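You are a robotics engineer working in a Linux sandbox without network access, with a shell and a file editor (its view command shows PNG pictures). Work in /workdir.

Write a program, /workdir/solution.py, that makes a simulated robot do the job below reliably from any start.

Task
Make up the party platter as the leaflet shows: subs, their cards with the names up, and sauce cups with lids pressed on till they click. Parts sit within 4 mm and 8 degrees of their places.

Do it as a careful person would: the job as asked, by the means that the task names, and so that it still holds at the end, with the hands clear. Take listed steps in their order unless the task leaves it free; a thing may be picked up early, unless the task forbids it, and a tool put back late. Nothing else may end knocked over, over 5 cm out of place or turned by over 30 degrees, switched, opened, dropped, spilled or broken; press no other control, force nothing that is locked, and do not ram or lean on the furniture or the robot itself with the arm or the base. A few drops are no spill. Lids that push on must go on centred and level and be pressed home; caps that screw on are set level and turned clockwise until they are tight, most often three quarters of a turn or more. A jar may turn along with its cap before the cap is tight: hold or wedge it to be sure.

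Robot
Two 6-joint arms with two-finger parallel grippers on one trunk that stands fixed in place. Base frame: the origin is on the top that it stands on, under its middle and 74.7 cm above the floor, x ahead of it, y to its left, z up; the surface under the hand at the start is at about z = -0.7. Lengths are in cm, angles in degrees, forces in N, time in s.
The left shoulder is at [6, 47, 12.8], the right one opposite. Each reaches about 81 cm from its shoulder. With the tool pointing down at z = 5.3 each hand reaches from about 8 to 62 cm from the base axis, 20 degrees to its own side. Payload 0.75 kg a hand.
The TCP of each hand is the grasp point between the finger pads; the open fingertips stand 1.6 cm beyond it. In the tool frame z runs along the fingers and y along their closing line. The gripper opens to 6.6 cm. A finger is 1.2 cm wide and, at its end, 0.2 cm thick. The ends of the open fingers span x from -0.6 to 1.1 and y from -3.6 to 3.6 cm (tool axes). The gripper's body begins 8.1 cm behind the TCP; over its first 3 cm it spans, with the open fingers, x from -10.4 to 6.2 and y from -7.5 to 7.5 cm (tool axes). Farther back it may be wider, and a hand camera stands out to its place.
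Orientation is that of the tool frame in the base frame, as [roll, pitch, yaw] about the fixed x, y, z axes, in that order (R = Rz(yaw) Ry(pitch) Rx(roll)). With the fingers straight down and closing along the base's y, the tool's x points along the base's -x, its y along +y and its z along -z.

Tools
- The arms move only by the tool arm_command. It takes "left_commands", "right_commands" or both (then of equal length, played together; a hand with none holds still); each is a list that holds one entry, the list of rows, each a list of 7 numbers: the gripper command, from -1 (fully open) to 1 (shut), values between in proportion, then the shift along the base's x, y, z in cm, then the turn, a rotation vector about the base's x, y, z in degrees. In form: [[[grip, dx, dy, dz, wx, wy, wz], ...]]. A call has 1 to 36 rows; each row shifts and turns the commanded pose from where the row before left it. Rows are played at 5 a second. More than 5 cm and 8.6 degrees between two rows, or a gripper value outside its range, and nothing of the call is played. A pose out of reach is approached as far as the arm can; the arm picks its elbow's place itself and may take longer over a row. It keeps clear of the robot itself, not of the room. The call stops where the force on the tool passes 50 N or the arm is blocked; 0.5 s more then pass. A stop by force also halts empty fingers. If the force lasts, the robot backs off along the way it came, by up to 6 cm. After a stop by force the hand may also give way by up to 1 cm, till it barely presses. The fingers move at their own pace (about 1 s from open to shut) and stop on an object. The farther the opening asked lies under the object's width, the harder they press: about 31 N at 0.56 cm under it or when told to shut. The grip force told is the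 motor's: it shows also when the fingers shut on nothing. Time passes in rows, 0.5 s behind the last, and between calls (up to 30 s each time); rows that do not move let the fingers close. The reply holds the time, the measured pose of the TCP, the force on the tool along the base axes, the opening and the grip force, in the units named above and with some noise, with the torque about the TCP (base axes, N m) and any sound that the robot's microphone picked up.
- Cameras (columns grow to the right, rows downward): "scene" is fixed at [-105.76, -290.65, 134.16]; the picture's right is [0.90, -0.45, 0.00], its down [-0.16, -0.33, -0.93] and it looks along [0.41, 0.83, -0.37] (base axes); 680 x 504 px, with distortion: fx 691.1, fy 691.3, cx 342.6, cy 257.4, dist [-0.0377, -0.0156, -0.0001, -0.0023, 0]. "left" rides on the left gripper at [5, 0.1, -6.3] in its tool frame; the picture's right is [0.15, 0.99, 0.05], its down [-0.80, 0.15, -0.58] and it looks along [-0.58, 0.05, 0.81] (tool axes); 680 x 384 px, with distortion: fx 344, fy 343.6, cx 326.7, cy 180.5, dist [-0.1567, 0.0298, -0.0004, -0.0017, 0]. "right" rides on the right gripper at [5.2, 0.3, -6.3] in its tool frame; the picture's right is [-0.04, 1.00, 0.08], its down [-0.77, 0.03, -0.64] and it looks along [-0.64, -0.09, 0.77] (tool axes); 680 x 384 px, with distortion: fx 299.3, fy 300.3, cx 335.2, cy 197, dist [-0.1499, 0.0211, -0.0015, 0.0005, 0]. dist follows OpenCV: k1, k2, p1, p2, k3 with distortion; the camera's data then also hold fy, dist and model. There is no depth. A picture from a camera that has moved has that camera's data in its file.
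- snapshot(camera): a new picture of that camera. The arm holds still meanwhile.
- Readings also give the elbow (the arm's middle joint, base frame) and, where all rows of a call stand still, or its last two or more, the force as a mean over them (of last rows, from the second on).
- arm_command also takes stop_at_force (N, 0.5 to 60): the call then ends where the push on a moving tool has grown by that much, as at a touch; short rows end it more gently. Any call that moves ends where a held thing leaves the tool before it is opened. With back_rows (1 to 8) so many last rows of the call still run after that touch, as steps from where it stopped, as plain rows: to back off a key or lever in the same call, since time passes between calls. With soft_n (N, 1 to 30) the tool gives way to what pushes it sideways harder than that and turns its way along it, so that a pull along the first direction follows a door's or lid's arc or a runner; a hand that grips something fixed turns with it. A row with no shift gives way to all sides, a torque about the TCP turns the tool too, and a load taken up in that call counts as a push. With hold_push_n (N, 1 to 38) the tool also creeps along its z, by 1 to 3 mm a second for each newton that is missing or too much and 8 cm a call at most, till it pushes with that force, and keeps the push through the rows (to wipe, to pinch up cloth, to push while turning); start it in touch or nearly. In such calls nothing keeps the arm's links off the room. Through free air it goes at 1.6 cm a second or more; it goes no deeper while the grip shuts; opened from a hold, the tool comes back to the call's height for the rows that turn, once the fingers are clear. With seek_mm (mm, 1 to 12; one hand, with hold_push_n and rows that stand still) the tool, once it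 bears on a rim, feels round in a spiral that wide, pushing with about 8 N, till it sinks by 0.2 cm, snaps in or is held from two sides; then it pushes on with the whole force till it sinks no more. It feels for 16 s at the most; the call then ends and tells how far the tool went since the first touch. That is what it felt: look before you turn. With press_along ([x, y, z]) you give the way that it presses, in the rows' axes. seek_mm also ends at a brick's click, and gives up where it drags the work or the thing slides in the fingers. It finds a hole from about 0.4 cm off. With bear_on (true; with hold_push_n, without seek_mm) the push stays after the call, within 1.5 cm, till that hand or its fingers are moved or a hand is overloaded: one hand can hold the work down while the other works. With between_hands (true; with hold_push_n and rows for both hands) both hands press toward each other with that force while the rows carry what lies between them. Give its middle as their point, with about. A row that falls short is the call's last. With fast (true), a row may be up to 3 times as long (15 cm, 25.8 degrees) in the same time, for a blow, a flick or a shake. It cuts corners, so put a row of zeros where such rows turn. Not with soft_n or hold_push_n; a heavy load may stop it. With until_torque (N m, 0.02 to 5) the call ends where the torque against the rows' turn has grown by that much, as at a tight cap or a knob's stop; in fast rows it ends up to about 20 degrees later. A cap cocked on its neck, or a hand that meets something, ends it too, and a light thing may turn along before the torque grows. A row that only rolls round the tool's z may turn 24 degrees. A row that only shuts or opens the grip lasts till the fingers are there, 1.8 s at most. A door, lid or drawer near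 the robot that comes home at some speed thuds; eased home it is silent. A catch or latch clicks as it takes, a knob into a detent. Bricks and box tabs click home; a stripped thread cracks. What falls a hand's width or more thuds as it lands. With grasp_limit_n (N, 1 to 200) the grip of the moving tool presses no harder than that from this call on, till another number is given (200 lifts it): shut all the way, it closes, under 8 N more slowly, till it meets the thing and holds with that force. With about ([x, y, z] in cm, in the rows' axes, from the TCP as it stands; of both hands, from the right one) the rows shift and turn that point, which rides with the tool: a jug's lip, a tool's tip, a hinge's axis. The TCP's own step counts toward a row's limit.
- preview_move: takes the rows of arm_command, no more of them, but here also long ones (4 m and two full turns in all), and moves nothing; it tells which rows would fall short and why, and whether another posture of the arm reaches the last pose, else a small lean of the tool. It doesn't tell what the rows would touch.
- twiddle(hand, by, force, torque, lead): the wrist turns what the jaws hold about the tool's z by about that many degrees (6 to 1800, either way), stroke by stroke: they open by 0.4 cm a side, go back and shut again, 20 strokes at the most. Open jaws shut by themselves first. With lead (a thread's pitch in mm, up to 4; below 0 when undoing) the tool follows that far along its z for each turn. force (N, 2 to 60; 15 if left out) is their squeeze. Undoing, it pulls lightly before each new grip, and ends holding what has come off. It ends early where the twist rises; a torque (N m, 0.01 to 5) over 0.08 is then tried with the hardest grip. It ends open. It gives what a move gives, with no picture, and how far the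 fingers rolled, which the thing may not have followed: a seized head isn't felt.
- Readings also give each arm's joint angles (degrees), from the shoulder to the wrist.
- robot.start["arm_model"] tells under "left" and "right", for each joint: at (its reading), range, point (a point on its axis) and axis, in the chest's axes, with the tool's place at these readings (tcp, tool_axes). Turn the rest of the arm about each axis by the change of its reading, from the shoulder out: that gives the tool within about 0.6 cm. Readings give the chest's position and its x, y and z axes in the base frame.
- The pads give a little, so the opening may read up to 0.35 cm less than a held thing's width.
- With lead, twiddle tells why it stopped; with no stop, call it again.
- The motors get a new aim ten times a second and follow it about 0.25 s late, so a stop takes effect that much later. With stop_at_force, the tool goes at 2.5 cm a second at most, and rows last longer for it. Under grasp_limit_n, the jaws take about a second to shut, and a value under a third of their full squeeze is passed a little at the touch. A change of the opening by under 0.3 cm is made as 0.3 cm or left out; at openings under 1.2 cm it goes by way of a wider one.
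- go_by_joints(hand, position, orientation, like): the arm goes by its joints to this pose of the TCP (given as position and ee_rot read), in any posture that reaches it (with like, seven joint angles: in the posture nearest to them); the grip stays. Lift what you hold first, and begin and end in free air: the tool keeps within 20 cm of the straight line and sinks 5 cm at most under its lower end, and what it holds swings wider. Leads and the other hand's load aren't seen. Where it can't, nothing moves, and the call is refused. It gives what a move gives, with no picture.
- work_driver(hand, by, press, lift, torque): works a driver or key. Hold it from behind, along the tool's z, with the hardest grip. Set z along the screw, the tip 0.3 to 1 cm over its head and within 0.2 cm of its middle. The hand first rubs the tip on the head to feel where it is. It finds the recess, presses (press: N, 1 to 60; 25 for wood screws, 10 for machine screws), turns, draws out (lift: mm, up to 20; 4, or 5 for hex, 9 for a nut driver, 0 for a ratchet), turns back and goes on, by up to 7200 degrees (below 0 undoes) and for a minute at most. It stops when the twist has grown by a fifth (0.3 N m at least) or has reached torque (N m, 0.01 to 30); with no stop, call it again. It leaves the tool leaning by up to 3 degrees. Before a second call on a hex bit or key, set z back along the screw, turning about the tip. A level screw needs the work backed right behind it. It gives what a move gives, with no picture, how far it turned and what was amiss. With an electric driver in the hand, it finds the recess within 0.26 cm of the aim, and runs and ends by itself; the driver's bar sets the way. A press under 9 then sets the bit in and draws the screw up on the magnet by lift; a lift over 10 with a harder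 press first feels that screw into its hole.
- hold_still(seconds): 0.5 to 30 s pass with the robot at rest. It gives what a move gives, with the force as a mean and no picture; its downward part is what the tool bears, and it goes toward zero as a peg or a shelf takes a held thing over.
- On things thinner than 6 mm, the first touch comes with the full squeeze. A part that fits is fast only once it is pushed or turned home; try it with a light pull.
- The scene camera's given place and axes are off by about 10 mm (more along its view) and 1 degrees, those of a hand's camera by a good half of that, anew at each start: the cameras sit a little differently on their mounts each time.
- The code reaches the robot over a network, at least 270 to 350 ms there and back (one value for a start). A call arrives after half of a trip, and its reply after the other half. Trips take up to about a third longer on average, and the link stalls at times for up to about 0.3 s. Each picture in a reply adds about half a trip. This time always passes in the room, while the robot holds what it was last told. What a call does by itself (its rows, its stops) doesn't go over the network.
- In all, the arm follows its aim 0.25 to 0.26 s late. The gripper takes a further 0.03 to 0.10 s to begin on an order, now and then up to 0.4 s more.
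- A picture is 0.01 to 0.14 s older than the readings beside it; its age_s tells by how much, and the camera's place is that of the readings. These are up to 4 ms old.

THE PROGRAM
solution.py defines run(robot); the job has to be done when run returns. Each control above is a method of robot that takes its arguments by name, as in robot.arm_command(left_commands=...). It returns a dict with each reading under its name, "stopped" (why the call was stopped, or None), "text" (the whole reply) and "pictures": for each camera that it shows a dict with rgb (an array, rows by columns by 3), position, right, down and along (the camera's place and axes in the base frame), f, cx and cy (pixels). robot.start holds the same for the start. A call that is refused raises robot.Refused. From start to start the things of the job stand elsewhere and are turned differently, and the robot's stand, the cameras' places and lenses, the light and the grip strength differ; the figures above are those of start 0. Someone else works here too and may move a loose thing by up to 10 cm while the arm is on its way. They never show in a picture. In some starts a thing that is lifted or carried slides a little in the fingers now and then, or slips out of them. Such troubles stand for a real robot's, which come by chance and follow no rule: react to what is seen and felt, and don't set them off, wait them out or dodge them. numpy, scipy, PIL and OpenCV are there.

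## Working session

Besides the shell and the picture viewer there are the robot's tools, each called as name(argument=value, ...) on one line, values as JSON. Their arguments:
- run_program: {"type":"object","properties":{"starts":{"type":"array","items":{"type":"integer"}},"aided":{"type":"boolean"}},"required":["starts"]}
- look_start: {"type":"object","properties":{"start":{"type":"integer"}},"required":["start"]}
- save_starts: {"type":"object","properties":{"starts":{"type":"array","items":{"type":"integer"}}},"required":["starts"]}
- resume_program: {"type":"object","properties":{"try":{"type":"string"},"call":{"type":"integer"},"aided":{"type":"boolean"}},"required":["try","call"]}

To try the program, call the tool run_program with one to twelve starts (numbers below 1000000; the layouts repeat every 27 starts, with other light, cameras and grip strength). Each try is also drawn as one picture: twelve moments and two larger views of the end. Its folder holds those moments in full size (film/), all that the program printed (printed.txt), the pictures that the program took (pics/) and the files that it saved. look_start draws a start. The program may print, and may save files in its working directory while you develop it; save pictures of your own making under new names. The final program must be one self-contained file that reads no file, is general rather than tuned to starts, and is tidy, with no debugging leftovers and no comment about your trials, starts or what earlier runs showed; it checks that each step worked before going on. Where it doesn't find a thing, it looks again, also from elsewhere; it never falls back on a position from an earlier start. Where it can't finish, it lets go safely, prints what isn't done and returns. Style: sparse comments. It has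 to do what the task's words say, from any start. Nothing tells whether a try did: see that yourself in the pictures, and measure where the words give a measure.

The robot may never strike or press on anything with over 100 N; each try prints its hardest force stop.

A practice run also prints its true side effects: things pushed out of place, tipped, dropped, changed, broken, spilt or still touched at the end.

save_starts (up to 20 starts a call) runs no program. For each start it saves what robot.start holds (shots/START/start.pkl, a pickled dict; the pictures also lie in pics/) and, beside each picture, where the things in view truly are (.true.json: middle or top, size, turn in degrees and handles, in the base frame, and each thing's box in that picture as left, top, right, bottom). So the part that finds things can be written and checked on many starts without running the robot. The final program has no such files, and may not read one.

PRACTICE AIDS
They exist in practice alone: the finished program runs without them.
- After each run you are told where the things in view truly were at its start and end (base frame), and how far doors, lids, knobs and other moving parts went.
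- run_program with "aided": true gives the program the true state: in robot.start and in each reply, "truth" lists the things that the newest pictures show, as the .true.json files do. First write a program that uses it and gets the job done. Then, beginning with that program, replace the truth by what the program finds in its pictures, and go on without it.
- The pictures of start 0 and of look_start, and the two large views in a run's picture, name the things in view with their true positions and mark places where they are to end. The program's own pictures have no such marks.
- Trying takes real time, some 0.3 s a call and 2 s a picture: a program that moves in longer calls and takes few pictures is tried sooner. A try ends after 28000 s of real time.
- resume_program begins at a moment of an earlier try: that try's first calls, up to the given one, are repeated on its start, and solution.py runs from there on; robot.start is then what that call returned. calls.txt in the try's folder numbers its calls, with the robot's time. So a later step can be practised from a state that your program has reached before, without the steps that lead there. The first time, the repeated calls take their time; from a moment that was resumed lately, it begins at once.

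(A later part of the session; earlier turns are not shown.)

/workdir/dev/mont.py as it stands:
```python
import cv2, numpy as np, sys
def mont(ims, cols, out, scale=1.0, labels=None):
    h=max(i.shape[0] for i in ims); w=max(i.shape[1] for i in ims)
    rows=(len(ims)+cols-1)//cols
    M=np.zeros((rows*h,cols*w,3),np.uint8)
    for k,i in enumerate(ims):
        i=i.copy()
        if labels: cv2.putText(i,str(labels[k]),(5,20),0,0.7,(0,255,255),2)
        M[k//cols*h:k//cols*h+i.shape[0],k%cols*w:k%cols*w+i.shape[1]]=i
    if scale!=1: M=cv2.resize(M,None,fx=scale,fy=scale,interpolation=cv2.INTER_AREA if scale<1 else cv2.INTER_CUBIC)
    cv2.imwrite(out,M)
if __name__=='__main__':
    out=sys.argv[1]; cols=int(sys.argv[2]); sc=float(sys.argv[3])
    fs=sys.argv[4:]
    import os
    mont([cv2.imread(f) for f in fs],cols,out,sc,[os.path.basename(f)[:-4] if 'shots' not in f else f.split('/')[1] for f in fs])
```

```bash
cd /workdir && cat src/f_plan.py src/g_survey.py
```

```text
# ---------------------------------------------------------------- planning

class Failure(Exception):
    pass


def gaps(points, radii, solids):
    """For each set of spheres and each solid, the least distance between them, up to 6."""
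    found = np.full((len(points), len(solids)), 6.0)
    low, high = points - radii[:, None] - 6, points + radii[:, None] + 6
    lowest, highest = low.min(1), high.max(1)
    for k, solid in enumerate(solids):
        extent = np.abs(solid.T[:3, :3]) @ solid.half
        near = np.all((lowest < solid.T[:3, 3] + extent) & (highest > solid.T[:3, 3] - extent), 1)
        if near.any():
            found[near, k] = np.minimum((solid.distance(points[near]) - radii).min(1), 6)
    return found


def backed(T, by):
    return T @ pose(-by * UP)


class Leg:
    """One pick and put. Without a stop, the part is handed to the other arm."""

    COST = 4.0

    def __init__(self, cost, part, arm, grasp, stop, last):
        self.cost, self.part, self.arm, self.grasp, self.stop, self.last = cost, part, arm, grasp, stop, last


class Planner:
    """Knows what stands where, and finds grasps, ways and places to look from."""

    PARK = (-4, 22, 22, 0, -20)

    def __init__(self, robot):
        self.arms = [Arm(robot, name) for name in HANDS]
        self.platter = Platter(pose((0, 0, 1.2)), 0.96)
        self.parts, self.fixtures, self.rack, self.board = [], [], {}, None
        self.failed_at = []

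    def other(self, arm):
        return self.arms[arm is self.arms[0]]

    def robot_solids(self):
        return [Solid(pose(), (5.5, 5.5, 5), 5.5), Solid(pose(), (3.5, 3.5, 70), 3.5)] + [
            Solid(pose(arm.kin.shoulder * [1, 1, 0]), half, rounding)
            for arm in self.arms for half, rounding in (((10.5, 11, 0.1), 0), ((8, 8, 15), 8))]

    def fences(self):
        """The room's walls may stand anywhere beyond the things."""
        far = np.array([part.at for part in self.parts] + [(64, 53, 0), (64, -56, 0)])
        return [Solid(pose(way * ((far @ way).max() + 60)), (50, 50, 90) + 99 * np.abs(np.cross(way, UP)))
                for way in map(heading, (0, 90, -90))]

    def obstacles(self, but=None):
        loose = [part.solid() for part in self.parts if part is not but and all(part is not arm.load for arm in self.arms)]
        return loose + [self.platter.solid()] + self.fixtures + list(self.rack.values()) + self.fences()

    def strain(self, arm, Ts, part=None, width=None, margin=0.0, spare=1.0):
        """How awkward each pose of the hand is; infinite where it can't be had."""
        cost = np.full(len(Ts), np.inf)
        ok = Ts[:, 2, 2] < -0.55
        for probe in (Ts, shifted(Ts, 3 * UP), backed(Ts, 5)):
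            if ok.any():
                ok[ok] = arm.reaches(probe[ok], 0.9 * spare, 10 * spare)
        if ok.any():
            Ts = Ts[ok]
            points, radii = arm.spheres(Ts, width, loaded=part is None)
            room = np.c_[gaps(points, radii, self.obstacles(part)),
                         (points[..., 2] - radii)[:, radii > 1].min(1) - self.platter.table] - margin
            lean = np.degrees(np.arccos(np.clip(-Ts[:, 2, 2], -1, 1)))
            cost[ok] = (lean / 32) ** 2 + 5 * np.minimum(Ts[:, 2, 0], 0) ** 2 + (arm.motor(Ts)[:, 5] / 220) ** 2 \
                + np.exp((np.linalg.norm(arm.kin.wrist(Ts), axis=1) - 60) / 1.5) \
                + np.where(room < -0.6, np.inf, 2 * np.exp(-np.maximum(room, -1) / 0.35)).sum(1) \
                + sum(1.5 * np.exp(-np.sum(((Ts - T) / [0.3, 0.3, 0.3, 10]) ** 2, (1, 2))) for T in self.failed_at)
        return cost

    def grip_costs(self, part, poses, width):
        """By pose of the part, arm, grasp and turn that leaves the part looking alike."""
        Ts = np.array(poses)[:, None, None] @ part.turns() @ part.grasps()[:, None]
        return np.stack([self.strain(arm, Ts.reshape(-1, 4, 4), part, width).reshape(Ts.shape[:3]) for arm in self.arms], 1)

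    def free_spots(self, part):
        spots = level_grid((9, 50), (-42, 42.1), self.platter.table, 1.5).reshape(-1, 3)
        room = np.min([solid.distance(spots * [1, 1, 0] + solid.T[2, 3] * UP * (solid.T[2, 3] < 6))
                       for solid in self.obstacles(part) + [self.board]], 0) - np.hypot(*part.half[:2])
        chosen = []
        for k in np.argsort(np.abs(spots[:, 1]) / 3 - np.minimum(room, 3)):
            if room[k] > 0.5 and len(chosen) < 12 and all(
                    np.linalg.norm(spots[k] - spot) > 4 + abs(spot[1]) / 6 for spot in chosen):
                chosen.append(spots[k])
        return chosen

    def stops(self, part):
        """Poses in which the part can be set down on its way."""
        if isinstance(part, Card):
            return []
        chosen = self.free_spots(part)
        if isinstance(part, Round):
            return [pose(spot + part.half[2] * UP) for spot in chosen]
        lying = [pose(part.half[2] * UP, rot_z(yaw)) for yaw in range(0, 180, 22)]
        on_end = [pose(part.half[0] * UP, rot_z(yaw) @ rot_y(90)) for yaw in range(0, 360, 30)]
        over_wells = [self.platter.T @ pose(np.multiply(well, part.scale)) @ lying[0] for well in Platter.WELLS]
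        return [shifted(T, spot) for spot in chosen for T in lying + on_end * int(part.T[2, 2] < 0.8)] + [
            T for T in over_wells if all(other.solid().distance(T[:3, 3]) > 4.3 * part.scale for other in self.parts)]

    def route(self, part, goal):
        """The first leg of the best way to bring the part to the goal."""
        here = self.grip_costs(part, [part.T], part.opening)[0]
        first, stops = here.min(2), [goal]
        there = self.grip_costs(part, stops, part.opening - 0.6).min(3)
        if (first + there).min() > Leg.COST + 1 and (more := self.stops(part)):
            stops += more
            there = np.r_[there, self.grip_costs(part, more, part.opening).min(3)]
        to_go = np.r_[0, np.full(len(stops) - 1, np.inf)]
        for _ in range(3):
            onward = (there + to_go[:, None, None]).min(0)
            to_go[1:] = Leg.COST + (there + onward).min((1, 2))[1:]
        totals = first + there + to_go[:, None, None]
        if isinstance(part, Card):
            totals = np.r_[totals, [first + Card.GIVING + Leg.COST + (there[0] + Card.TAKING).min(1)[::-1, None]]]
            stops.append(None)
        stop, arm, grasp = np.unravel_index(totals.argmin(), totals.shape)
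        return Leg(totals.min(), part, self.arms[arm], part.turns()[here[arm, grasp].argmin()] @ part.grasps()[grasp],
                   stops[stop], stop == 0)

    def raised(self, arm, T, level):
        points, radii = arm.spheres(T[None])
        return arm.drawn_in(shifted(T, max(level - (points[0, :, 2] - radii).min(), 0) * UP), 0.7)

    def travel(self, arm, T):
        """Goes up, over the things and down."""
        d = difference(T, arm.T)
        if np.hypot(*d[:2]) < 2.5 and np.linalg.norm(d[3:]) < 14:
            return arm.glide(T, 1.0)
        solids = self.obstacles() + self.other(arm).solids()
        tops = [part.solid().corners()[:, 2].max() for part in self.parts
                if part.seat is None and part is not arm.load and not isinstance(part, Card)]
        level, ways = max(tops + [self.platter.table + 3.5]) + 2.0, []
        for higher, inward in ((0, 0), (2.5, 0), (5.5, 0), (2.5, 7), (5.5, 7), (9, 0), (5.5, 14), (9, 14), (5.5, -8), (9, 22)):
            A, B = (self.raised(arm, end, level + higher) for end in (arm.T, T))
            over = np.array([A] + arm.arc(A, B, inward))
            room = gaps(*arm.spheres(over), solids).min(1)
            ways.append((np.sum(np.maximum(2 - room, 0) ** 2) + 5 * np.sum(~arm.reaches(over, 0.3, 3.0)) + 0.1 * len(ways), over))
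            if ways[-1][0] < 0.1 * len(ways):
                break
        over = min(ways, key=lambda way: way[0])[1]
        ends = [[arm.drawn_in(P, 0.5) for P in arm.line(end, pose([*end[:2, 3], top[2, 3]], end), 2.0)]
                for end, top in ((arm.T, over[0]), (T, over[-1]))]
        path = [P for P in ends[0] + list(over) + ends[1][::-1] if np.linalg.norm(difference(P, T)) > 0.5]
        arm.follow(path + [moved(path[-1], share * difference(T, path[-1])) for share in (0.5, 0.8, 0.94, 1)])

    def vantage(self, arm, point, distance, dislike=None, margin=2.0):
        """A pose from which the hand's camera shows the point. dislike gives further costs of poses."""
        ahead = bearing(point - arm.kin.shoulder)
        Ts = np.array([arm.aimed_at(point, distance * farther, downward(ahead + yaw, pitch))
                       for farther in (1, 1.35, 1.8, 2.3) for yaw in range(-160, 161, 20) for pitch in range(-45, 55, 14)])
        cost = self.strain(arm, Ts, margin=margin) / 3 + np.repeat([0, 1, 2.5, 4], len(Ts) // 4)
        cost += np.exp(5 - 1.3 * gaps(*arm.spheres(Ts), self.other(arm).solids()).min(1))
        cost += np.abs(arm.motor(Ts) - arm.q).max(1) / 300 + (dislike(Ts) if dislike else 0)
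        return Ts[cost.argmin()], cost.min()

    def park(self, arm):
        if np.linalg.norm(difference(arm.T, arm.spot(*self.PARK))) > 8:
            self.travel(arm, arm.spot(*self.PARK))


# ---------------------------------------------------------------- getting to know the table

class Survey(Planner):
    """Looks the table over, calibrates both arms on the platter and finds the parts."""

    WANTED = [(Sub, f, 2) for f in FLAVOURS] + [(Card, f, 1) for f in FLAVOURS] + [(Cup, None, 4), (Lid, None, 4)]
    ROUND = ((-5, 18, 21, -35, -25), (0, 27, 24, -65, -15), (0, 42, 22, -50, -12), (0, 44, 22, 0, -8), (22, 44, 22, 0, -8),
             (24, 28, 23, 0, -22), (12, 15, 21, 0, -28), (42, 15, 21, 0, -28), (72, 15, 21, 0, -28), (95, 22, 22, 0, -22),
             (72, 28, 23, 0, -22), (48, 28, 23, 0, -22), (45, 42, 22, 0, -12), (70, 40, 22, 0, -12))
    ANGLES = ((0, 25, 0, 26), (-45, 20, -10, 21), (-85, 0, 15, 24), (-10, -8, 20, 27),
              (15, 0, -20, 20), (50, 15, 10, 25), (90, -5, -15, 21), (130, -15, -10, 24))

    def __init__(self, robot):
        super().__init__(robot)
        self.views, self.sights, self.fingers = [], [], {name: [] for name in HANDS}

    def look_from(self, arm, T):
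        arm.follow(arm.arc(arm.T, T))
        self.views.append(arm.look())
        return self.views[-1]

    def swing_back(self, arm):
        arm.follow(arm.arc(arm.T, arm.spot(*self.PARK)))

    def adjust(self):
        calibrate(self.arms, self.platter, self.sights, self.fingers)
        for view in self.views:
            self.arms[HANDS.index(view.hand)].locate(view)

    def count(self, arm):
        return sum(view.hand == arm.name for view, _, _ in self.sights)

    def sight(self, arm, view):
        fit = self.platter.lock(view, self.platter.T, tries=4) if self.count(arm) else self.platter.search(view)
        if fit.hits > 100 and fit.share > 0.85:
            if not self.sights:
                self.platter.T = pose(fit.T[:3, 3], rot_z(bearing(fit.T[:3, 0])))
            fit.T = inv(view.T) @ fit.T
            self.sights.append((view, fit, self.platter.scale))
            self.adjust()

    def study_platter(self, arm):
        earlier = [view for view in self.views if view.hand == arm.name]
        for farther in (0, 4):
            for yaw, pitch, roll, distance in self.ANGLES:
                centre = self.platter.T[:3, 3]
                R = downward(bearing(centre - arm.kin.shoulder) - arm.side * yaw, pitch, -arm.side * roll)
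                T = arm.drawn_in(arm.aimed_at(centre, distance + farther, R), 2.5)
                T[0, 3], T[2, 3] = min(T[0, 3], 42), max(T[2, 3], 14)
                if arm.reaches(T):
                    self.sight(arm, self.look_from(arm, T))
            if self.count(arm) >= 5:
                break
        else:
            raise Failure(f"the {arm.name} hand can't make out the platter")
        for view in earlier:
            if view.sees(apply(self.platter.T, Platter.HOLLOWS.points)).mean() > 0.3:
                self.sight(arm, view)
        x, y, _ = self.platter.T[:3, 3]
        self.look_from(arm, arm.drawn_in(pose((min(x + 4, 44), y + arm.side * 5, 20), downward(0, 22)), 2))
        self.swing_back(arm)

    def get_bearings(self):
        for arm in self.arms:
            arm.glide(arm.drawn_in(shifted(arm.T, max(24 - arm.T[2, 3], 0) * UP)))
            for arm.asked, out in ((2.5, 30), (4.5, 26), (OPEN, 22)):
                self.look_from(arm, arm.spot(5, out, 22, 0, -20))
            self.fingers[arm.name] = measure_mount(arm, self.views[-3:])
        self.adjust()
        for arm in self.arms:
            for spot in self.ROUND:
                self.look_from(arm, arm.spot(*spot))
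            if arm is self.arms[0]:
                self.swing_back(arm)
        self.platter.T = black_oblong(self.views, self.platter.scale, self.platter.T[2, 3])
        for arm in self.arms[::-1]:
            self.study_platter(arm)
        self.leaflet = Leaflet(self.views, self.platter)
        self.fixtures = self.robot_solids() + [self.leaflet.solid()]
        self.board = find_board(self.views, self.platter, self.leaflet)

    def on_table(self, point):
        near = min(np.hypot(*(point - arm.kin.shoulder)[:2]) for arm in self.arms) < 76
        return near and point[0] > -8 and not self.leaflet.hides(point)

    def search(self, kind, flavour, views, within=lambda point: True):
        return kind.search(views, self.platter.scale, self.platter.table, lambda p: self.on_table(p) and within(p), flavour)

    def look_round(self, variant):
        """New pictures of the whole table."""
        views = []
        for arm in self.arms:
            self.park(self.other(arm))
            for swing, out, z, yaw, pitch in self.ROUND:
                T = arm.spot(swing + 5 * variant, out + 3 * (-1) ** variant, z, yaw + 20 * (-1) ** variant, pitch)
                if self.strain(arm, T[None])[0] < 6:
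                    self.travel(arm, T)
                    views.append(arm.look())
        return views

    def count_parts(self):
        found = distinct([part for kind, flavour, _ in self.WANTED for part in self.search(kind, flavour, self.views)])
        self.parts = sum(([part for part in found if isinstance(part, kind) and part.flavour == flavour][:number]
                          for kind, flavour, number in self.WANTED), [])
        self.rack = {part: part.share_of_rack() for part in self.parts if isinstance(part, Card)}
        if cups := [part for part in self.parts if isinstance(part, Cup)]:
            for cup, sauce in zip(cups, name_by_colour([cup.colour for cup in cups], SAUCES)):
                cup.flavour = sauce
        return len(self.parts) == sum(number for _, _, number in self.WANTED)

    def take_stock(self):
        for variant in (1, 2, 3):
            if self.count_parts() or variant == 3:
                break
            self.views += self.look_round(variant)

    def look_at(self, point, distance, dislike=None, arm=None):
        """A picture of the place, by the given arm or else by the one that gets there best."""
        arm = arm or min(self.arms, key=lambda a: np.linalg.norm(point - a.kin.shoulder))
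        if not self.other(arm).load:
            self.park(self.other(arm))
        arm.asked = OPEN
        T, cost = self.vantage(arm, point, distance, dislike)
        if cost > 60:
            raise Mishap("there is nowhere to look from")
        self.travel(arm, T)
        return arm.look()

    def read_leaflet(self):
        plan = self.leaflet.read_plan(self.views)
        for distance, arm in itertools.product((22, 30), self.arms[::-1]):
            if not plan:
                view = self.look_at(self.leaflet.plan_at()[:3, 3], distance, lambda Ts: 4 * Ts[:, 0, 0], arm)
                plan = self.leaflet.read_plan([view])
        if not plan:
            raise Failure("the leaflet can't be read")
        return plan

    def visible(self, view, part=None):
        solids = [other.solid() for other in self.parts if other is not part and not isinstance(other, Lid)]
        if part:
            rays = np.linspace(part.solid().corners(), view.T[:3, 3], 30)
            solids = [solid for solid in solids if solid.distance(rays[1:]).min() < 0]
        return view.without([solid.corners() for solid in solids] + self.arms[view.hand == HANDS[0]].hulls())

    def unsunk(self, model, T):
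        """The model without the edges that lie down in the platter."""
        platter = self.platter.solid()
        return lambda view, eye: [(edges[platter.distance(apply(T, edges.points)) > 0.1], *rest)
                                  for edges, *rest in model(view, eye)]

    def confirm(self, part, views):
        """Whether the part shows about where it is thought to be; if so its pose is brought up to date."""
        fit, views = Fit(part.T), [self.visible(view, part) for view in views]
        for T, reaches in itertools.product(part.sways(), ((22, 14, 9, 6, 5), (9, 6, 5))):
            fit = max(fit, fit_edges(views, self.unsunk(part.model, T), T, part.PLAY, reaches), key=lambda f: f.merit)
            if fit.least_share > 0.85:
                break
        if good := fit.least_share > 0.6 and fit.hits > 20:
            part.T, part.fit = fit.T, fit
        return good

    def pick_out(self, part, views, radius):
        old = part.at[:2].copy()
        for find in distinct(self.search(type(part), part.flavour, views, lambda p: np.linalg.norm(p[:2] - old) < radius)):
            known = any(np.linalg.norm(find.at - other.at) < 3 for other in self.parts if other is not part)
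            if not known and not (isinstance(part, Cup) and np.linalg.norm(find.colour - part.colour) > 0.2):
                part.T, part.fit, part.seat = find.T, find.fit, None
                return True
        return False

    def find_again(self, part):
        point, views = np.r_[part.at[:2], self.platter.table + 2], []
        for distance in (20, 22, 25, 28):
            seen_from = np.array([view.tool[:3, 0] for view in views] + [np.zeros(3)])
            views.append(self.look_at(point, distance, lambda Ts: 2 * (Ts[:, :3, 0] @ seen_from.T).max(1)))
            if len(views) > 1 and self.pick_out(part, views, 22):
                return
        if not any(self.pick_out(part, self.look_round(variant), 200) for variant in (0, 1)):
            raise Failure(f"the {part} is nowhere to be seen")

    def platter_in(self, views):
        """The platter's pose as the first view has it, if it shows where expected. Ties the other views to that."""
        platter, clear, play = self.platter, [self.visible(view) for view in views], (0.7, 0.7, 0.1, 0.3, 0.3, 1.5)
        starts = [fit_edges(clear, model, platter.T, play, (24, 16, 10)).T for model in (platter.outline, platter.with_foot)]
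        T = max((fit_edges(clear, platter.with_foot, platter.T, play, (8, 6, 5), start) for start in [platter.T] + starts),
                key=lambda fit: fit.merit).T
        fits = [fit_edges([view], platter.with_foot, T, (0.1, 0.1, 0.05, 0.2, 0.2, 0.3), (6, 4, 3)) for view in clear]
        if sum(fit.hits - 0.55 * fit.tried for fit in fits) < 8:
            return None
        poses = [fit.T if fit.share > 0.6 else T for fit in fits]
        for view, seen in zip(views[1:], poses[1:]):
            view.T = poses[0] @ inv(seen) @ view.T
        return poses[0]

    def move_platter(self, T):
        self.platter.T = pose((*T[:2, 3], self.platter.T[2, 3]), rot_z(bearing(T[:3, 0])))
        for part in self.parts:
            if part.seat is not None:
                part.T = self.platter.T @ part.seat

    def find_platter_again(self):
        arms = [arm for arm in self.arms if not arm.load]
        for distance, way, arm in itertools.product((25, 31), (0, 70, -70), arms):
            view = self.look_at(self.platter.T[:3, 3], distance, lambda Ts: Ts[:, :3, 0] @ heading(way), arm)
            old = self.platter.T
            for guess in (lambda: old, lambda: self.platter.lock(view, old).T, lambda: self.platter.search(view).T):
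                self.move_platter(guess())
                if (T := self.platter_in([view])) is not None:
                    return self.move_platter(T)
            self.move_platter(old)
        raise Failure("the platter can't be found again")
```

```bash
cd /workdir && cat src/h_hands.py src/i_job.py src/x_harness.py
```

```text
# ---------------------------------------------------------------- handling

class Hands(Survey):
    """Picks parts up and puts them down, looking before each move that has to be exact."""

    def close_on(self, arm, part, grasp, side_view):
        """From the standoff: looks, goes in and grips."""
        arm.settle(backed(part.T @ grasp, part.STANDOFF), 0.15, 1)
        before = part.T
        if not self.confirm(part, [arm.look(), side_view]):
            raise Mishap(f"the {part} isn't between the fingers")
        if isinstance(part, Round):
            part.T = pose(part.at, before)
        T = part.T @ grasp
        if not arm.reaches(T, 0.3, 2.0):
            raise Mishap(f"the {part} lies out of reach")
        arm.glide(backed(T, part.STANDOFF - 0.5), 0.5)
        arm.settle(backed(T, part.STANDOFF - 0.5))
        arm.glide(T, 0.5, free=False, rest=2)
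        if (inv(arm.T) @ T)[2, 3] > 0.45:
            raise Mishap(f"the fingers don't get round the {part}")
        arm.jaws(0, part.SQUEEZE)
        width = 2 * np.abs(grasp[:3, 1]) @ part.half if isinstance(part, Coloured) else 2 * part.half[0]
        if not 0.7 * width - 0.12 < arm.width < width + 0.55:
            raise Mishap(f"the {part} wasn't gripped")
        arm.load, arm.hold = part, inv(arm.T) @ part.T
        arm.hold[1, 3] = 0

    def pick(self, arm, part, grasp, side_view):
        self.travel(arm, backed(part.T @ grasp, part.STANDOFF))
        self.close_on(arm, part, grasp, side_view)
        part.seat = None
        arm.glide(shifted(arm.T, 2.5 * UP), 0.7)

    def release(self, arm):
        part, arm.load = arm.load, None
        arm.jaws(part.opening)
        arm.glide(backed(arm.T, part.STANDOFF), 0.8)

    def way_to_put(self, arm, target):
        """The best pose of the hand that has its load at the target, and its cost."""
        Ts = target @ arm.load.turns() @ inv(arm.hold)
        costs = self.strain(arm, Ts, arm.load, arm.load.opening - 1, spare=0.4)
        return Ts[costs.argmin()], costs.min()

    def carry(self, arm, target, above):
        T, cost = self.way_to_put(arm, target)
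        if cost > 60:
            raise Mishap(f"the {arm.load} can't be put down as it is held")
        T = shifted(T, above * UP)
        if np.linalg.norm(difference(T, arm.T) / np.repeat([5, 20], 3)) > 1:
            self.park(self.other(arm))
        self.travel(arm, T)
        arm.settle(T, 0.15, 1)

    @staticmethod
    def turned_like(part, target):
        Ts = target @ part.turns()
        return Ts[np.sum(Ts[:, :3, :3] * part.T[:3, :3], (1, 2)).argmax()]

    def check_hold(self, arm, views):
        """Sees how the load sits in the fingers, which it may have slid or swung in."""
        part, tool = arm.load, views[0].tool
        spread = (0.3, 0.3, 0.3, 3, 3, 0.01 if isinstance(part, Round) else 3)
        best, views = Fit(tool @ arm.hold), [self.visible(view, part) for view in views]
        model = self.unsunk(part.model_in_grip(arm.hold[1, :3], arm.width), part.T)
        for drop, swing in itertools.product((0, 0.5, 1.0), (0, 12, -12)):
            T = shifted(tool @ pose(R=rot_y(swing)) @ arm.hold, -drop * UP)
            fit = fit_edges(views, model, T, spread, (16, 10, 6, 5))
            best = fit if fit.merit > 1.1 * best.merit else best
            if best.least_share > 0.72:
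                break
        if best.share < 0.45:
            raise Mishap(f"the {part} doesn't show in the hand")
        part.T, arm.hold = best.T, inv(tool) @ best.T

    @staticmethod
    def lower(arm, T, step=0.25):
        arm.glide(T, step, free=False, rest=2)
        return arm.T[2, 3] - T[2, 3] < 0.42

    def set_aside(self, arm, stop):
        self.carry(arm, stop, 1.5)
        self.check_hold(arm, [arm.look(), self.watch(self.other(arm), arm.load)])
        T = self.turned_like(arm.load, stop) @ inv(arm.hold)
        arm.glide(shifted(T, 0.6 * UP), 0.5)
        self.lower(arm, T)
        self.release(arm)

    def watch(self, arm, part):
        """A look at what the other hand holds, from where little hides it and across that hand's own view."""
        holder = self.other(arm)
        marks, own = part.solid().corners()[::3, None], unit((holder.T @ holder.mount)[:3, 3] - part.at)
        solids = holder.solids() + [p.solid() for p in self.parts if 0 < np.linalg.norm(p.at - part.at) < 16]

        def dislike(Ts):
            eyes = (Ts @ arm.mount)[:, :3, 3]
            rays = marks + (eyes[:, None, None] - marks) * np.linspace(0.1, 0.8, 12)[:, None]
            hidden, way = np.min([solid.distance(rays) for solid in solids], (0, 3)) < 0, unit(eyes - part.at)
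            return 7 * hidden.mean(1) + 3 * (way @ own) ** 2 - part.BROADSIDE * np.abs(way @ part.T[:3, 1])

        return self.look_at(part.at, 19, dislike, arm)

    def hover(self, arm, place):
        """Brings the load over its place and looks with both hands. Gives the platter's pose."""
        for _ in range(3):
            self.carry(arm, self.platter.T @ place.T, place.depth + 1.2)
            views = [self.watch(self.other(arm), arm.load), arm.look()][::-1]
            platter = self.platter_in(views)
            self.check_hold(arm, views)
            if platter is not None:
                return platter
            self.park(self.other(arm))
            self.park(arm)
            self.find_platter_again()
        raise Mishap("the platter doesn't show")

    def set_in(self, arm, place):
        """Lowers the load into its hollow or onto its cup."""
        for _ in range(3):
            platter = self.hover(arm, place)
            T = self.turned_like(arm.load, platter @ place.T) @ inv(arm.hold)
            above = shifted(T, (place.depth + 0.25) * UP)
            arm.glide(above, 0.3)
            arm.settle(above, 0.05)
            if self.lower(arm, shifted(T, place.depth / 2 * UP)) and self.lower(arm, T):
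                return self.release(arm)
        raise Mishap(f"the {arm.load} doesn't go into its place")

    def hand_over(self, giver, goal):
        card, taker = giver.load, self.other(giver)
        Ts = np.array([pose((x, y, self.platter.table + 16), rot_z(yaw))
                       for x in (22, 28, 34) for y in (-5, 0, 5) for yaw in range(0, 360, 15)])
        options = []
        onward = self.grip_costs(card, [goal], 1.8)[0, self.arms.index(taker)].min(1)
        for grasp, later in zip(card.grasps(), np.minimum(onward + Card.TAKING, 25 + Card.GIVING)):
            grasp = card.turns()[int(grasp[0, 2] * inv(giver.hold)[0, 2] > 0)] @ grasp
            costs = later + self.strain(giver, Ts @ inv(giver.hold)) + self.strain(taker, Ts @ grasp, card, card.opening) / 3
            options.append((costs.min(), Ts[costs.argmin()], grasp))
        cost, T, grasp = min(options, key=lambda option: option[0])
        if cost > 60:
            raise Mishap(f"the {card} can't be handed over")
        self.travel(giver, T @ inv(giver.hold))
        side_view = self.watch(taker, card)
        self.check_hold(giver, [giver.look(), side_view])
        taker.asked = card.opening
        self.travel(taker, backed(card.T @ grasp, 12))
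        taker.glide(backed(card.T @ grasp, card.STANDOFF), 1.5)
        self.close_on(taker, card, grasp, side_view)
        self.release(giver)
        giver.glide(backed(giver.T, 8), 2)
        self.park(giver)
        return taker

    def peck(self, arm, target, offsets):
        """Feels for the slot with one corner of the card, then rocks the card upright and home."""
        card = arm.load
        side = 1 if inv(arm.hold)[0, 3] > 0 else -1
        hold, (hx, _, hz), depth = arm.hold, card.half, Platter.DEPTH * card.scale
        slot = backed(self.turned_like(card, target), hz - depth)

        def at(inset, aside, height, tilt):
            corner = pose((side * (hx - inset), aside, height), rot_y(side * tilt))
            return slot @ corner @ pose((-side * hx, 0, hz)) @ inv(hold)

        def short_of(start, *stages):
            path = []
            for *end, rows in stages:
                path += [at(*key) for key in np.linspace(start, end, rows + 1)[1:]]
                start = end
            arm.follow(path, rest=2, free=False)
            return card.at[2] - (path[-1] @ hold)[2, 3]

        for y in offsets:
            over, inside = (0.6, y, 0.3, 9), (0.6, y, -0.55, 9)
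            arm.glide(at(*over), 0.4)
            arm.settle(at(*over), 0.03, 2)
            if short_of(over, (*inside, 6)) < 0.28:
                rocked = short_of(inside, (-0.3, y, -0.6, 9, 5), (-0.3, y, -0.65, 0, 8)) < 0.4
                return rocked and short_of((-0.3, y, -0.65, 0), (-0.05, y, -depth, 0, 4)) < 0.35
        return False

    def slot_in(self, arm, place):
        card = arm.load
        for spacing in (0.06, 0.09, 0.05, 0.12, 0.07) * 2:
            if self.peck(arm, self.hover(arm, place) @ place.T, spacing * np.array([0, 1, -1, 2, -2, 3, -3])):
                views = [arm.look(), self.other(arm).look()]
                platter = self.platter_in(views)
                self.check_hold(arm, views)
                if platter is not None and place.holds(inv(platter) @ card.T):
                    return self.release(arm)
            arm.glide(shifted(arm.T, 1.5 * UP), 0.5)
        raise Mishap(f"the {card} doesn't go into its slot")

    def press(self, arm, lid):
        """Pushes on the middle of the lid with shut fingertips, harder and harder till it clicks."""
        top = lid.at + lid.half[2] * UP
        R = arm.T[:3, :3]
        T = pose(top - R @ (TIP - [np.clip(5 * R[2, 0], -0.5, 0.5), 0, 0]), R)
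        arm.jaws(0, 200)
        arm.glide(shifted(T, 0.4 * UP), 0.5)
        arm.settle(shifted(T, 0.4 * UP))
        arm.glide(T, 0.2, free=False)
        for force in (5, 10, 15, 21, 27, 33, 39):
            if not arm.clicked:
                arm.follow([shifted(T, -0.15 * UP)], rest=2, free=False, push=force)
        arm.follow([T, T] + arm.line(T, shifted(T, 2 * UP), 0.7))
        arm.asked = OPEN
        return arm.clicked


# ---------------------------------------------------------------- the job

class Place:
    """Where a part belongs, in the platter's frame. A lid's place follows its cup's."""

    def __init__(self, kind, flavour, point, scale, under=None):
        self.kind, self.flavour, self.scale, self.under, self.part = kind, flavour, scale, under, None
        self.depth = (kind.HALF[2] if under else Platter.DEPTH) * scale
        self.bed = pose(np.multiply(point, scale) + (kind.HALF[2] * scale - self.depth) * UP)

    def __str__(self):
        return f"lid of the {self.under}" if self.under else f"{self.flavour} {self.kind.__name__.lower()}"

    @property
    def T(self):
        if not self.under:
            return self.bed
        cup = self.under.part
        return pose((*cup.seat[:2, 3], self.under.bed[2, 3] + cup.half[2]))

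    def holds(self, seat):
        foot = (self.depth / 2 - self.kind.HALF[2] * self.scale) * UP
        off = apply(seat, foot) - apply(self.T, foot)
        turned = abs(wrap(bearing(seat[:3, 0]), 180)) if issubclass(self.kind, Coloured) else 0
        return np.hypot(*off[:2]) < self.kind.LEEWAY and abs(off[2]) < 0.45 and max(turned, angle_between(seat[:3, 2], UP)) < 7


class Job(Hands):
    def plan_steps(self):
        (columns, sauces), scale = self.read_leaflet(), self.platter.scale
        subs = [[Place(Sub, f, point, scale) for point in Platter.POCKETS[columns.index(f)]] for f in FLAVOURS]
        cards = [Place(Card, f, Platter.SLOTS[columns.index(f)], scale) for f in FLAVOURS]
        cups = [Place(Cup, f, Platter.WELLS[sauces.index(f)], scale) for f in SAUCES]
        return subs + [cards] + [[cup] for cup in cups] + [[Place(Lid, None, (0, 0, 0), scale, cup)] for cup in cups]

    def best_leg(self, place):
        spare = [p for p in self.parts if isinstance(p, place.kind) and p.flavour == place.flavour and p.seat is None]
        if not spare:
            raise Failure(f"no {place} was found")
        return min((self.route(part, self.platter.T @ place.T) for part in spare), key=lambda leg: leg.cost)

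    def check_seat(self, arm, part, place):
        part.T = self.turned_like(part, self.platter.T @ place.T)
        views = [arm.look(), self.other(arm).look()]
        platter = self.platter_in(views)
        if platter is None or not self.confirm(part, views):
            raise Mishap(f"the {part} doesn't show in its place")
        seat = inv(platter) @ part.T
        if not place.holds(seat):
            raise Mishap(f"the {part} sits askew")
        self.move_platter(platter)
        return seat

    def make_leg(self, leg, place):
        arm, part, before = leg.arm, leg.part, leg.part.T
        side_view = self.look_at(part.at, 15, lambda Ts: 3 * (Ts[:, :3, 1] @ (before @ leg.grasp)[:3, 1]) ** 2, arm)
        if not self.confirm(part, [side_view]):
            return self.find_again(part)
        if isinstance(part, Round):
            part.T = pose(part.at, before)
        leg = self.route(part, self.platter.T @ place.T)
        if leg.cost > 200:
            raise Mishap(f"there is no way to take the {part}")
        arm, leg.arm.asked = leg.arm, part.opening
        self.park(self.other(arm))
        self.pick(arm, part, leg.grasp, side_view)
        if leg.stop is None:
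            arm = self.hand_over(arm, self.platter.T @ place.T)
        elif not leg.last:
            return self.set_aside(arm, leg.stop)
        self.deliver(arm, place)

    def deliver(self, arm, place):
        part, arm.clicked = arm.load, False
        (self.slot_in if isinstance(part, Card) else self.set_in)(arm, place)
        if isinstance(part, Lid):
            if not self.press(arm, part):
                raise Mishap(f"the {place} didn't click")
            part.seat = place.T
        else:
            part.seat = self.check_seat(arm, part, place)
        place.part = part

    def let_go(self, arm):
        """Sets down whatever the hand holds."""
        if arm.holding:
            drop = arm.load.solid().corners()[:, 2].min() - self.platter.table
            Ts = np.array([shifted(arm.T, (*(spot - arm.load.at)[:2], -drop)) for spot in self.free_spots(arm.load)])
            costs = self.strain(arm, Ts, arm.load)
            if costs.min() < 60:
                self.park(self.other(arm))
                self.travel(arm, shifted(Ts[costs.argmin()], 1.5 * UP))
                self.lower(arm, Ts[costs.argmin()])
        arm.load = None
        if arm.asked == 0:
            arm.jaws(min(arm.width + 2.5, OPEN))

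    def advance(self, place):
        for arm in self.arms:
            if not (arm.holding and isinstance(arm.load, Card)):
                self.let_go(arm)
        for arm in self.arms:
            if arm.load:
                goal = self.platter.T @ place.T
                return self.deliver(arm if self.way_to_put(arm, goal)[1] < 15 else self.hand_over(arm, goal), place)
        self.make_leg(self.best_leg(place), place)

    def fill(self, place):
        for _ in range(12):
            try:
                self.advance(place)
            except Mishap as mishap:
                print(f"Trying again: {mishap}")
                self.failed_at += [arm.T for arm in self.arms]
            if place.part:
                return self.failed_at.clear()
        raise Failure(f"the {place} couldn't be put in place")

    def work(self, steps):
        for step in steps:
            while empty := [place for place in step if not place.part]:
                self.fill(max(empty, key=lambda place: self.best_leg(place).cost))
        for arm in self.arms:
            self.park(arm)


import pickle, time, sys, os, traceback
class Spy:
    def __init__(s, robot):
        s.robot, s.start, s.n, s.last, s.time = robot, robot.start, 0, [], 0
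        s.log = open('log.txt', 'w', 1)
    def __getattr__(s, n):
        if n == 'Refused': return s.robot.Refused
        def f(**k):
            r = getattr(s.robot, n)(**k); s.n += 1
            if r.get('truth'): s.last = r['truth']
            s.time = r.get('time_s') or s.time
            heard = r['text'].partition('heard:')[2].partition('\n')[0]
            if r['stopped'] or heard or 'out of reach' in r['text']: print(s.n, '  !!' if r['stopped'] or 'snap' not in heard else '  ', r['stopped'], heard, 'out of reach' in r['text'] or '')
            print(s.n, n, {a: (len(b[0]), round(b[0][0][0], 2)) if 'commands' in a else b for a, b in k.items()}, r['stopped'], ' | '.join(l for l in r['text'].split('\n') if not l.startswith(('chest', 'left_elbow', 'right_elbow'))), file=s.log)
            return r
        return f

class Pk(pickle.Pickler):
    def persistent_id(s, o):
        if isinstance(o, Spy): return 'spy'
        if isinstance(o, type) and globals().get(o.__name__) is o and o.__module__ == Spy.__module__: return o.__name__
class Unpk(pickle.Unpickler):
    def persistent_load(s, n): return s.spy if n == 'spy' else globals()[n]

def instrument(spy, job, steps):
    os.makedirs('ov', exist_ok=True); os.makedirs('ck', exist_ok=True)
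    rec = open('rec.pkl', 'wb')
    def truth(p, T):
        kind = type(p).__name__.lower(); tp = [t for t in spy.last if 'platter' in t['name']]
        if tp and not hasattr(job, 'gauge'): job.gauge = job.platter.solid().T[:3, 3] - tp[0]['centre']
        g = getattr(job, 'gauge', 0)
        t = min((t for t in spy.last if t['name'].endswith(kind) and (kind == 'platter' or t['name'].startswith(p.flavour or ''))), key=lambda t: np.linalg.norm(t['centre'] - T[:3, 3]), default=None)
        if not t or np.linalg.norm(t['centre'] - T[:3, 3]) > 4 and kind == 'lid': return ''
        return f"| err {T[:3, 3] - g - t['centre']} yaw {wrap(bearing(T[:3, 0]) - t['yaw'], 180) * (not isinstance(p, Round)):.0f} tilt {angle_between(T[:3, 2], UP):.0f}/{t['tilt']}"
    look0 = Arm.look
    def look(a):
        v = look0(a); v.n = spy.n; return v
    Arm.look = look
    fit0, last = fit_edges, []
    def fe(views, model, T, *a, **k):
        f = fit0(views, model, T, *a, **k); last.append((views, model, T, f)); del last[:-12]; return f
    globals()['fit_edges'] = fe
    def fitlog(name):
        f0 = getattr(Job, name)
        def f(s, *a, **k):
            last.clear()
            try: return f0(s, *a, **k)
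            finally:
                for views, model, _, fit in (last[-len(a[0]):] if name == 'platter_in' else [max(last, key=lambda l: l[3].merit)] if last else []):
                    T = last[0][2]; p = job.platter if name == 'platter_in' else getattr(a[0], 'load', a[0])
                    print(spy.n, '   ', name, p if isinstance(p, Part) else '', views[0].hand[0], len(last), fit.hits, round(fit.share, 2), difference(fit.T, T), truth(p, fit.T @ pose(-0.89 * p.scale * UP) if p is job.platter else fit.T))
                    for v in views:
                        im = np.ascontiguousarray(v.rgb[..., ::-1])
                        for TT, col in ((T, (255, 0, 255)), (fit.T, (255, 255, 0))):
                            for e, *_ in model(v, apply(inv(TT), v.T[:3, 3])):
                                P = apply(TT, e.points)
                                for q in v.project(P)[v.sees(P)]: cv2.circle(im, tuple(np.round(q * 8).astype(int)), 9, col, -1, cv2.LINE_AA, 3)
                        cv2.imwrite(f'ov/{v.n:04d}_{name}.jpg', im)
                    Pk(rec).dump(dict(name=name, n=spy.n, part=p, T0=T, fit=fit, truth=spy.last, gauge=getattr(job, 'gauge', 0), platter=job.platter, parts=job.parts,
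                                      views=[{k: (cv2.imencode('.png', x)[1] if k == 'free' else x) for k, x in v.__dict__.items() if k not in ('layers', 'grey', 'rgb')} for v in views])); rec.flush()
        setattr(Job, name, f)
    for name in FITS: fitlog(name)
    def say(name, fmt):
        f0 = getattr(job, name)
        def f(s, *a, **k):
            t = fmt(*a, **k)
            if t is not None: print(spy.n, name, t)
            return f0(*a, **k)
        setattr(Job, name, f)
    def leg(l, place, *_):
        keep = job.views, job.sights; job.views = job.sights = []
        with open(f'ck/{spy.n}.pkl', 'wb') as o: Pk(o).dump((job, steps, spy.n))
        job.views, job.sights = keep
        return f'== {place} {l.arm.name} cost {l.cost:.1f} last {l.last} at {l.part.at} lean {angle_between((l.part.T @ l.grasp)[:3, 2], -UP):.0f} t {spy.time}'
    say('make_leg', leg)
    for name in ('find_again', 'find_platter_again', 'hand_over', 'look_round', 'set_aside'): say(name, lambda *a, **k: '')
    say('release', lambda a: f'w {a.width}')
    follow0 = Arm.follow
    def follow(a, path, rest=1, free=True, push=0.0, **k):
        follow0(a, path, rest, free, push, **k)
        d = difference(a.T, path[-1])
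        if not free or np.linalg.norm(d[:3]) > 0.7: print(spy.n, '      move' + ' OFF' * free, len(path), d, 'F', a.force.round(), push or '')
    Arm.follow = follow

def final(spy, job, steps):
    seen = {}
    for arm in job.arms:
        job.look_at(job.platter.T[:3, 3], 26, None, arm)
        for t in spy.last: seen[t['name'], tuple(t['centre'])] = t
    for arm in job.arms: job.park(arm)
    tp = [t for t in seen.values() if 'platter' in t['name']][0]; P = inv(pose(tp['centre'], rot_z(tp['yaw']))); out = []
    for place in sum(steps, []):
        bed = (place.under or place).bed[:3, 3]; nm = place.kind.__name__.lower()
        t = min((t for t in seen.values() if t['name'].endswith(nm) and t['name'].startswith(place.flavour or '')), key=lambda t: np.linalg.norm(apply(P, t['centre']) - bed), default=None)
        out.append(t and f"{nm}{np.linalg.norm((apply(P, t['centre']) - bed)[:2]) * 10:.0f}" + (f"/t{t['tilt']}" if t['tilt'] > 3 else ''))
    print('FINAL', *out)

FITS = ('confirm', 'check_hold', 'platter_in')
def run(robot):
    np.set_printoptions(precision=2, suppress=True, linewidth=200)
    real = sys.stdout; sys.stdout = open('out.txt', 'w', 1); spy = Spy(robot); t0 = time.time()
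    try:
        if RESUME:
            u = Unpk(open(RESUME, 'rb')); u.spy = spy; job, steps, spy.n = u.load()
        else:
            job = Job(spy); job.get_bearings(); job.take_stock(); steps = job.plan_steps()
            print('scale', round(job.platter.scale, 3), len(job.parts), 'parts')
        instrument(spy, job, steps)
        EXP(job, steps, spy) if 'EXP' in globals() else job.work(steps)
        print('DONE', spy.n, spy.time, round(time.time() - t0), round(time.process_time())); print('DONE', file=real)
        if spy.last: final(spy, job, steps)
    except Exception as e:
        traceback.print_exc(file=sys.stdout); print('FAILED', repr(e), file=real)
```

```bash
cd /workdir && ls runs | tail -10; cat dev/sum.sh; cat dev/common.py; cat dev/lg.py; cat build.sh; dev/sum.sh 028 170 14
```

```text
026_start4
026_start5
026_start6
027_start6
028_start1
028_start2
028_start3
028_start4
028_start5
028_start6
#!/bin/bash
# sum.sh PREFIX : notable lines of each try
cd /workdir/runs
for d in $(ls -d $1* | sort -V); do echo "## $d"; grep -E "^scale|Trying|find_|look_round|hand_over|!!|OFF|FINAL|DONE|Error|Failure|Not done" $d/out.txt | cut -c1-${2:-150} | head -${3:-14}; done
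import sys, pickle, glob, json, os
sys.path.insert(0,'/workdir/dev')
from mont import mont
for _f in sorted(glob.glob('/workdir/src/[a-w]_*.py')):
    exec(compile(open(_f).read(),_f,'exec'))
np.set_printoptions(precision=2,suppress=True,linewidth=200)
def load(run):
    L=pickle.load(open(f'/workdir/runs/{run}/log.pkl','rb'))
    return L
def bgr(rgb): return np.ascontiguousarray(rgb[...,::-1])
def Tcam(c): return pose(c['position'],Rotation.from_matrix(np.c_[c['right'],c['down'],c['along']]).as_matrix())
def Tread(r,h): return pose(r[h+'_position'],Rotation.from_euler('xyz',r[h+'_ee_rot'],degrees=True).as_matrix())
def proj(c,T,P):
    Q=apply(inv(T),P); x=Q[...,0]/Q[...,2]; y=Q[...,1]/Q[...,2]
    k1,k2,p1,p2,k3=c['dist']; r2=x*x+y*y; g=1+k1*r2+k2*r2*r2
    return np.stack([(x*g+2*p1*x*y+p2*(r2+2*x*x))*c['f']+c['cx'],(y*g+p1*(r2+2*y*y)+2*p2*x*y)*c['fy']+c['cy']],-1)
class _R: pass
def world(run):
    L=load(run); r=_R(); r.start=L['start']
    arms=[Arm(r,h) for h in HANDS]
    for a,e in zip(arms,L['errors']): a.set_errors(e)
    views=[]
    for d in L['views']:
        v=View.__new__(View); v.__dict__.update(d); v.layers={}; v.grey=as_bytes(v.rgb.astype(np.float32).mean(2)); v.free=np.ones(v.grey.shape,np.uint8)
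        arms[HANDS.index(v.hand)].locate(v); views.append(v)
    return L,arms,views,Platter(*L['platter'])
def runs(p): return sorted((os.path.basename(d) for d in glob.glob(f'/workdir/runs/{p}_start*')),key=lambda s:int(s.split('start')[1]))
def truths(L,pl):
    tp=[t for t in L['truth'] if 'platter' in t['name']][0]
    off=pl.T[:3,3]-tp['centre']-np.array([0,0,pl.HEIGHT*pl.scale/2])
    return [dict(t,c=np.array(t['centre'])+off) for t in L['truth']]
def draw(im,v,model,T,col=(0,255,255),k=1):
    for e,*_ in model(v,apply(inv(T),v.T[:3,3])):
        P=apply(T,e.points)
        for p in v.project(P)[v.sees(P)]: cv2.circle(im,tuple(np.round(((p+.5)*k-.5)*8).astype(int)),10,col,-1,cv2.LINE_AA,3)
class Unpk(pickle.Unpickler):
    def persistent_load(s, n): return None if n == 'spy' else globals()[n]
def picture_of(run, n, cache={}):
    if run not in cache:
        cache[run]={}
        for h in HANDS:
            shots=[int(l.split()[0]) for l in open(f'/workdir/runs/{run}/log.txt') if l.split()[1]=='snapshot' and h in l]
            files=sorted(glob.glob(f'/workdir/runs/{run}/pics/*_{h}.png'),key=lambda f:int(os.path.basename(f).split('_')[0]))
            cache[run].update(zip(shots,files[-len(shots):]))
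    return np.ascontiguousarray(cv2.imread(cache[run][n])[...,::-1])
def records(run):
    f=open(f'/workdir/runs/{run}/rec.pkl','rb'); seen={}
    while True:
        try: r=Unpk(f).load()
        except EOFError: return
        if r['name']=='platter_in': seen.setdefault(r['n'],r['fit'].T)
        r['P']=seen.get(r['n']); r['run']=run
        yield r
def views_of(r):
    out=[]
    for d in r['views']:
        v=View.__new__(View); v.__dict__.update(d); v.rgb=picture_of(r['run'],v.n); v.layers={}; v.grey=as_bytes(v.rgb.astype(np.float32).mean(2)); v.free=cv2.imdecode(d['free'],0); out.append(v)
    return out
def checkpoint(run,n):
    return Unpk(open(f'/workdir/runs/{run}/ck/{n}.pkl','rb')).load()
import sys,re
run,hand,a,b=sys.argv[1],sys.argv[2],int(sys.argv[3]),int(sys.argv[4])
for l in open(f'/workdir/runs/{run}/log.txt'):
    n=int(l.split()[0])
    if a<=n<=b:
        g=lambda k:(re.search(hand+'_'+k+r': ([^|]*)',l) or [0,''])[1].strip().replace(', ',' ')
        extra=[x.strip()[:150] for x in l.split('|')[1:] if not x.strip().startswith(('left_','right_','left joints','right joints'))]
        print(l.split('time_s')[0].replace('arm_command ','').replace('_commands','').strip()[:110],g('position'),g('ft_force'),g('gripper_width'),g('grip_force'),g('joint angles') if len(sys.argv)>5 else '',*extra)
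#!/bin/bash
# build.sh [RUN CALL]
cd /workdir; (cat src/[a-w]_*.py src/x_harness.py; if [ -n "$1" ]; then echo "RESUME = '/workdir/runs/$1/ck/$2.pkl'"; else echo "RESUME = None"; fi) > solution.py; python3 -m py_compile solution.py; rm -rf __pycache__
## 028_start1
scale 1.014 17 parts
311 find_platter_again 
321 find_platter_again 
347 find_platter_again 
467 find_platter_again 
546 find_platter_again 
Trying again: the turkey card doesn't go into its slot
635 find_platter_again 
713 find_platter_again 
Trying again: the turkey card doesn't go into its slot
942       move OFF 20 [-0.02 -1.21 -0.05 -1.66  0.48 -2.15] F [ 5. -0.  1.] 
942 find_platter_again 
973       move OFF 45 [ 0.43 -0.81 -0.43  0.54  1.11 -3.25] F [-3.  8. -1.] 
976       move OFF 46 [ 0.13  0.05 -1.24  0.81  1.87 -0.42] F [ 6. -8.  1.] 
## 028_start2
scale 0.989 17 parts
121   !! stopped in row 6 (left hand): the held thing left the tool; the commanded pose is now the measured one  
Trying again: stopped in row 6 (left hand): the held thing left the tool; the commanded pose is now the measured one
136       move OFF 25 [-0.4  -0.24 -0.77  0.31  0.3  -0.48] F [-0. -1.  0.] 
137       move OFF 1 [ 0.41 -0.14  0.82 -0.52 -0.47  0.07] F [-1.  1. -2.] 
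153 find_again 
169       move OFF 4 [-0.4   0.17 -0.57  0.22  0.74  0.06] F [-1. -0. -4.] 
200   !! None  True
Trying again: out of reach
Trying again: the honey mustard cup doesn't show in the hand
606 find_again 
DONE 769 1615.8 1633 55
FINAL sub2 sub3 sub1 sub1 sub1 sub1 card2 card2 card3/t5 cup1 cup1 cup1 cup1 lid78 lid1 lid76 lid1
## 028_start3
    raise Failure("the leaflet can't be read")
<run_path>.Failure: the leaflet can't be read
## 028_start4
scale 1.008 17 parts
221   !! None  True
Trying again: out of reach
230   !! None  True
Trying again: out of reach
240   !! None  True
Trying again: out of reach
246   !! None  True
Trying again: out of reach
256   !! None  True
Trying again: out of reach
257   !! None  True
Trying again: out of reach
266   !! None  True
## 028_start5
scale 0.992 17 parts
113       move OFF 29 [-0.54  0.17  0.55  0.63  0.28  0.57] F [1. 9. 1.] 
Trying again: the ham sub sits askew
483 find_platter_again 
493 find_platter_again 
503 find_platter_again 
Trying again: the platter doesn't show
513 find_platter_again 
523 find_platter_again 
533 find_platter_again 
Trying again: the platter doesn't show
543 find_platter_again 
553 find_platter_again 
563 find_platter_again 
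## 028_start6
scale 0.913 17 parts
205       move OFF 4 [-0.1   0.12 -0.72  0.71  0.7   0.04] F [-2.  5.  1.] 
206       move OFF 1 [-0.08  0.23 -0.86  1.05  0.57  0.01] F [ 1. -1. -3.] 
207       move OFF 1 [ 0.08  0.14 -0.84  0.64  0.17  0.07] F [  7. -11.  -2.] 
212       move OFF 7 [-0.12  0.21 -2.04  1.75  1.18 -0.09] F [  8. -13.  -7.] 
Trying again: the turkey sub doesn't show in its place
217 find_again 
Trying again: the turkey sub lies out of reach
248 find_platter_again 
259 find_platter_again 
269 find_platter_again 
Trying again: the platter doesn't show
277 find_again 
Trying again: the turkey sub isn't between the fingers
```

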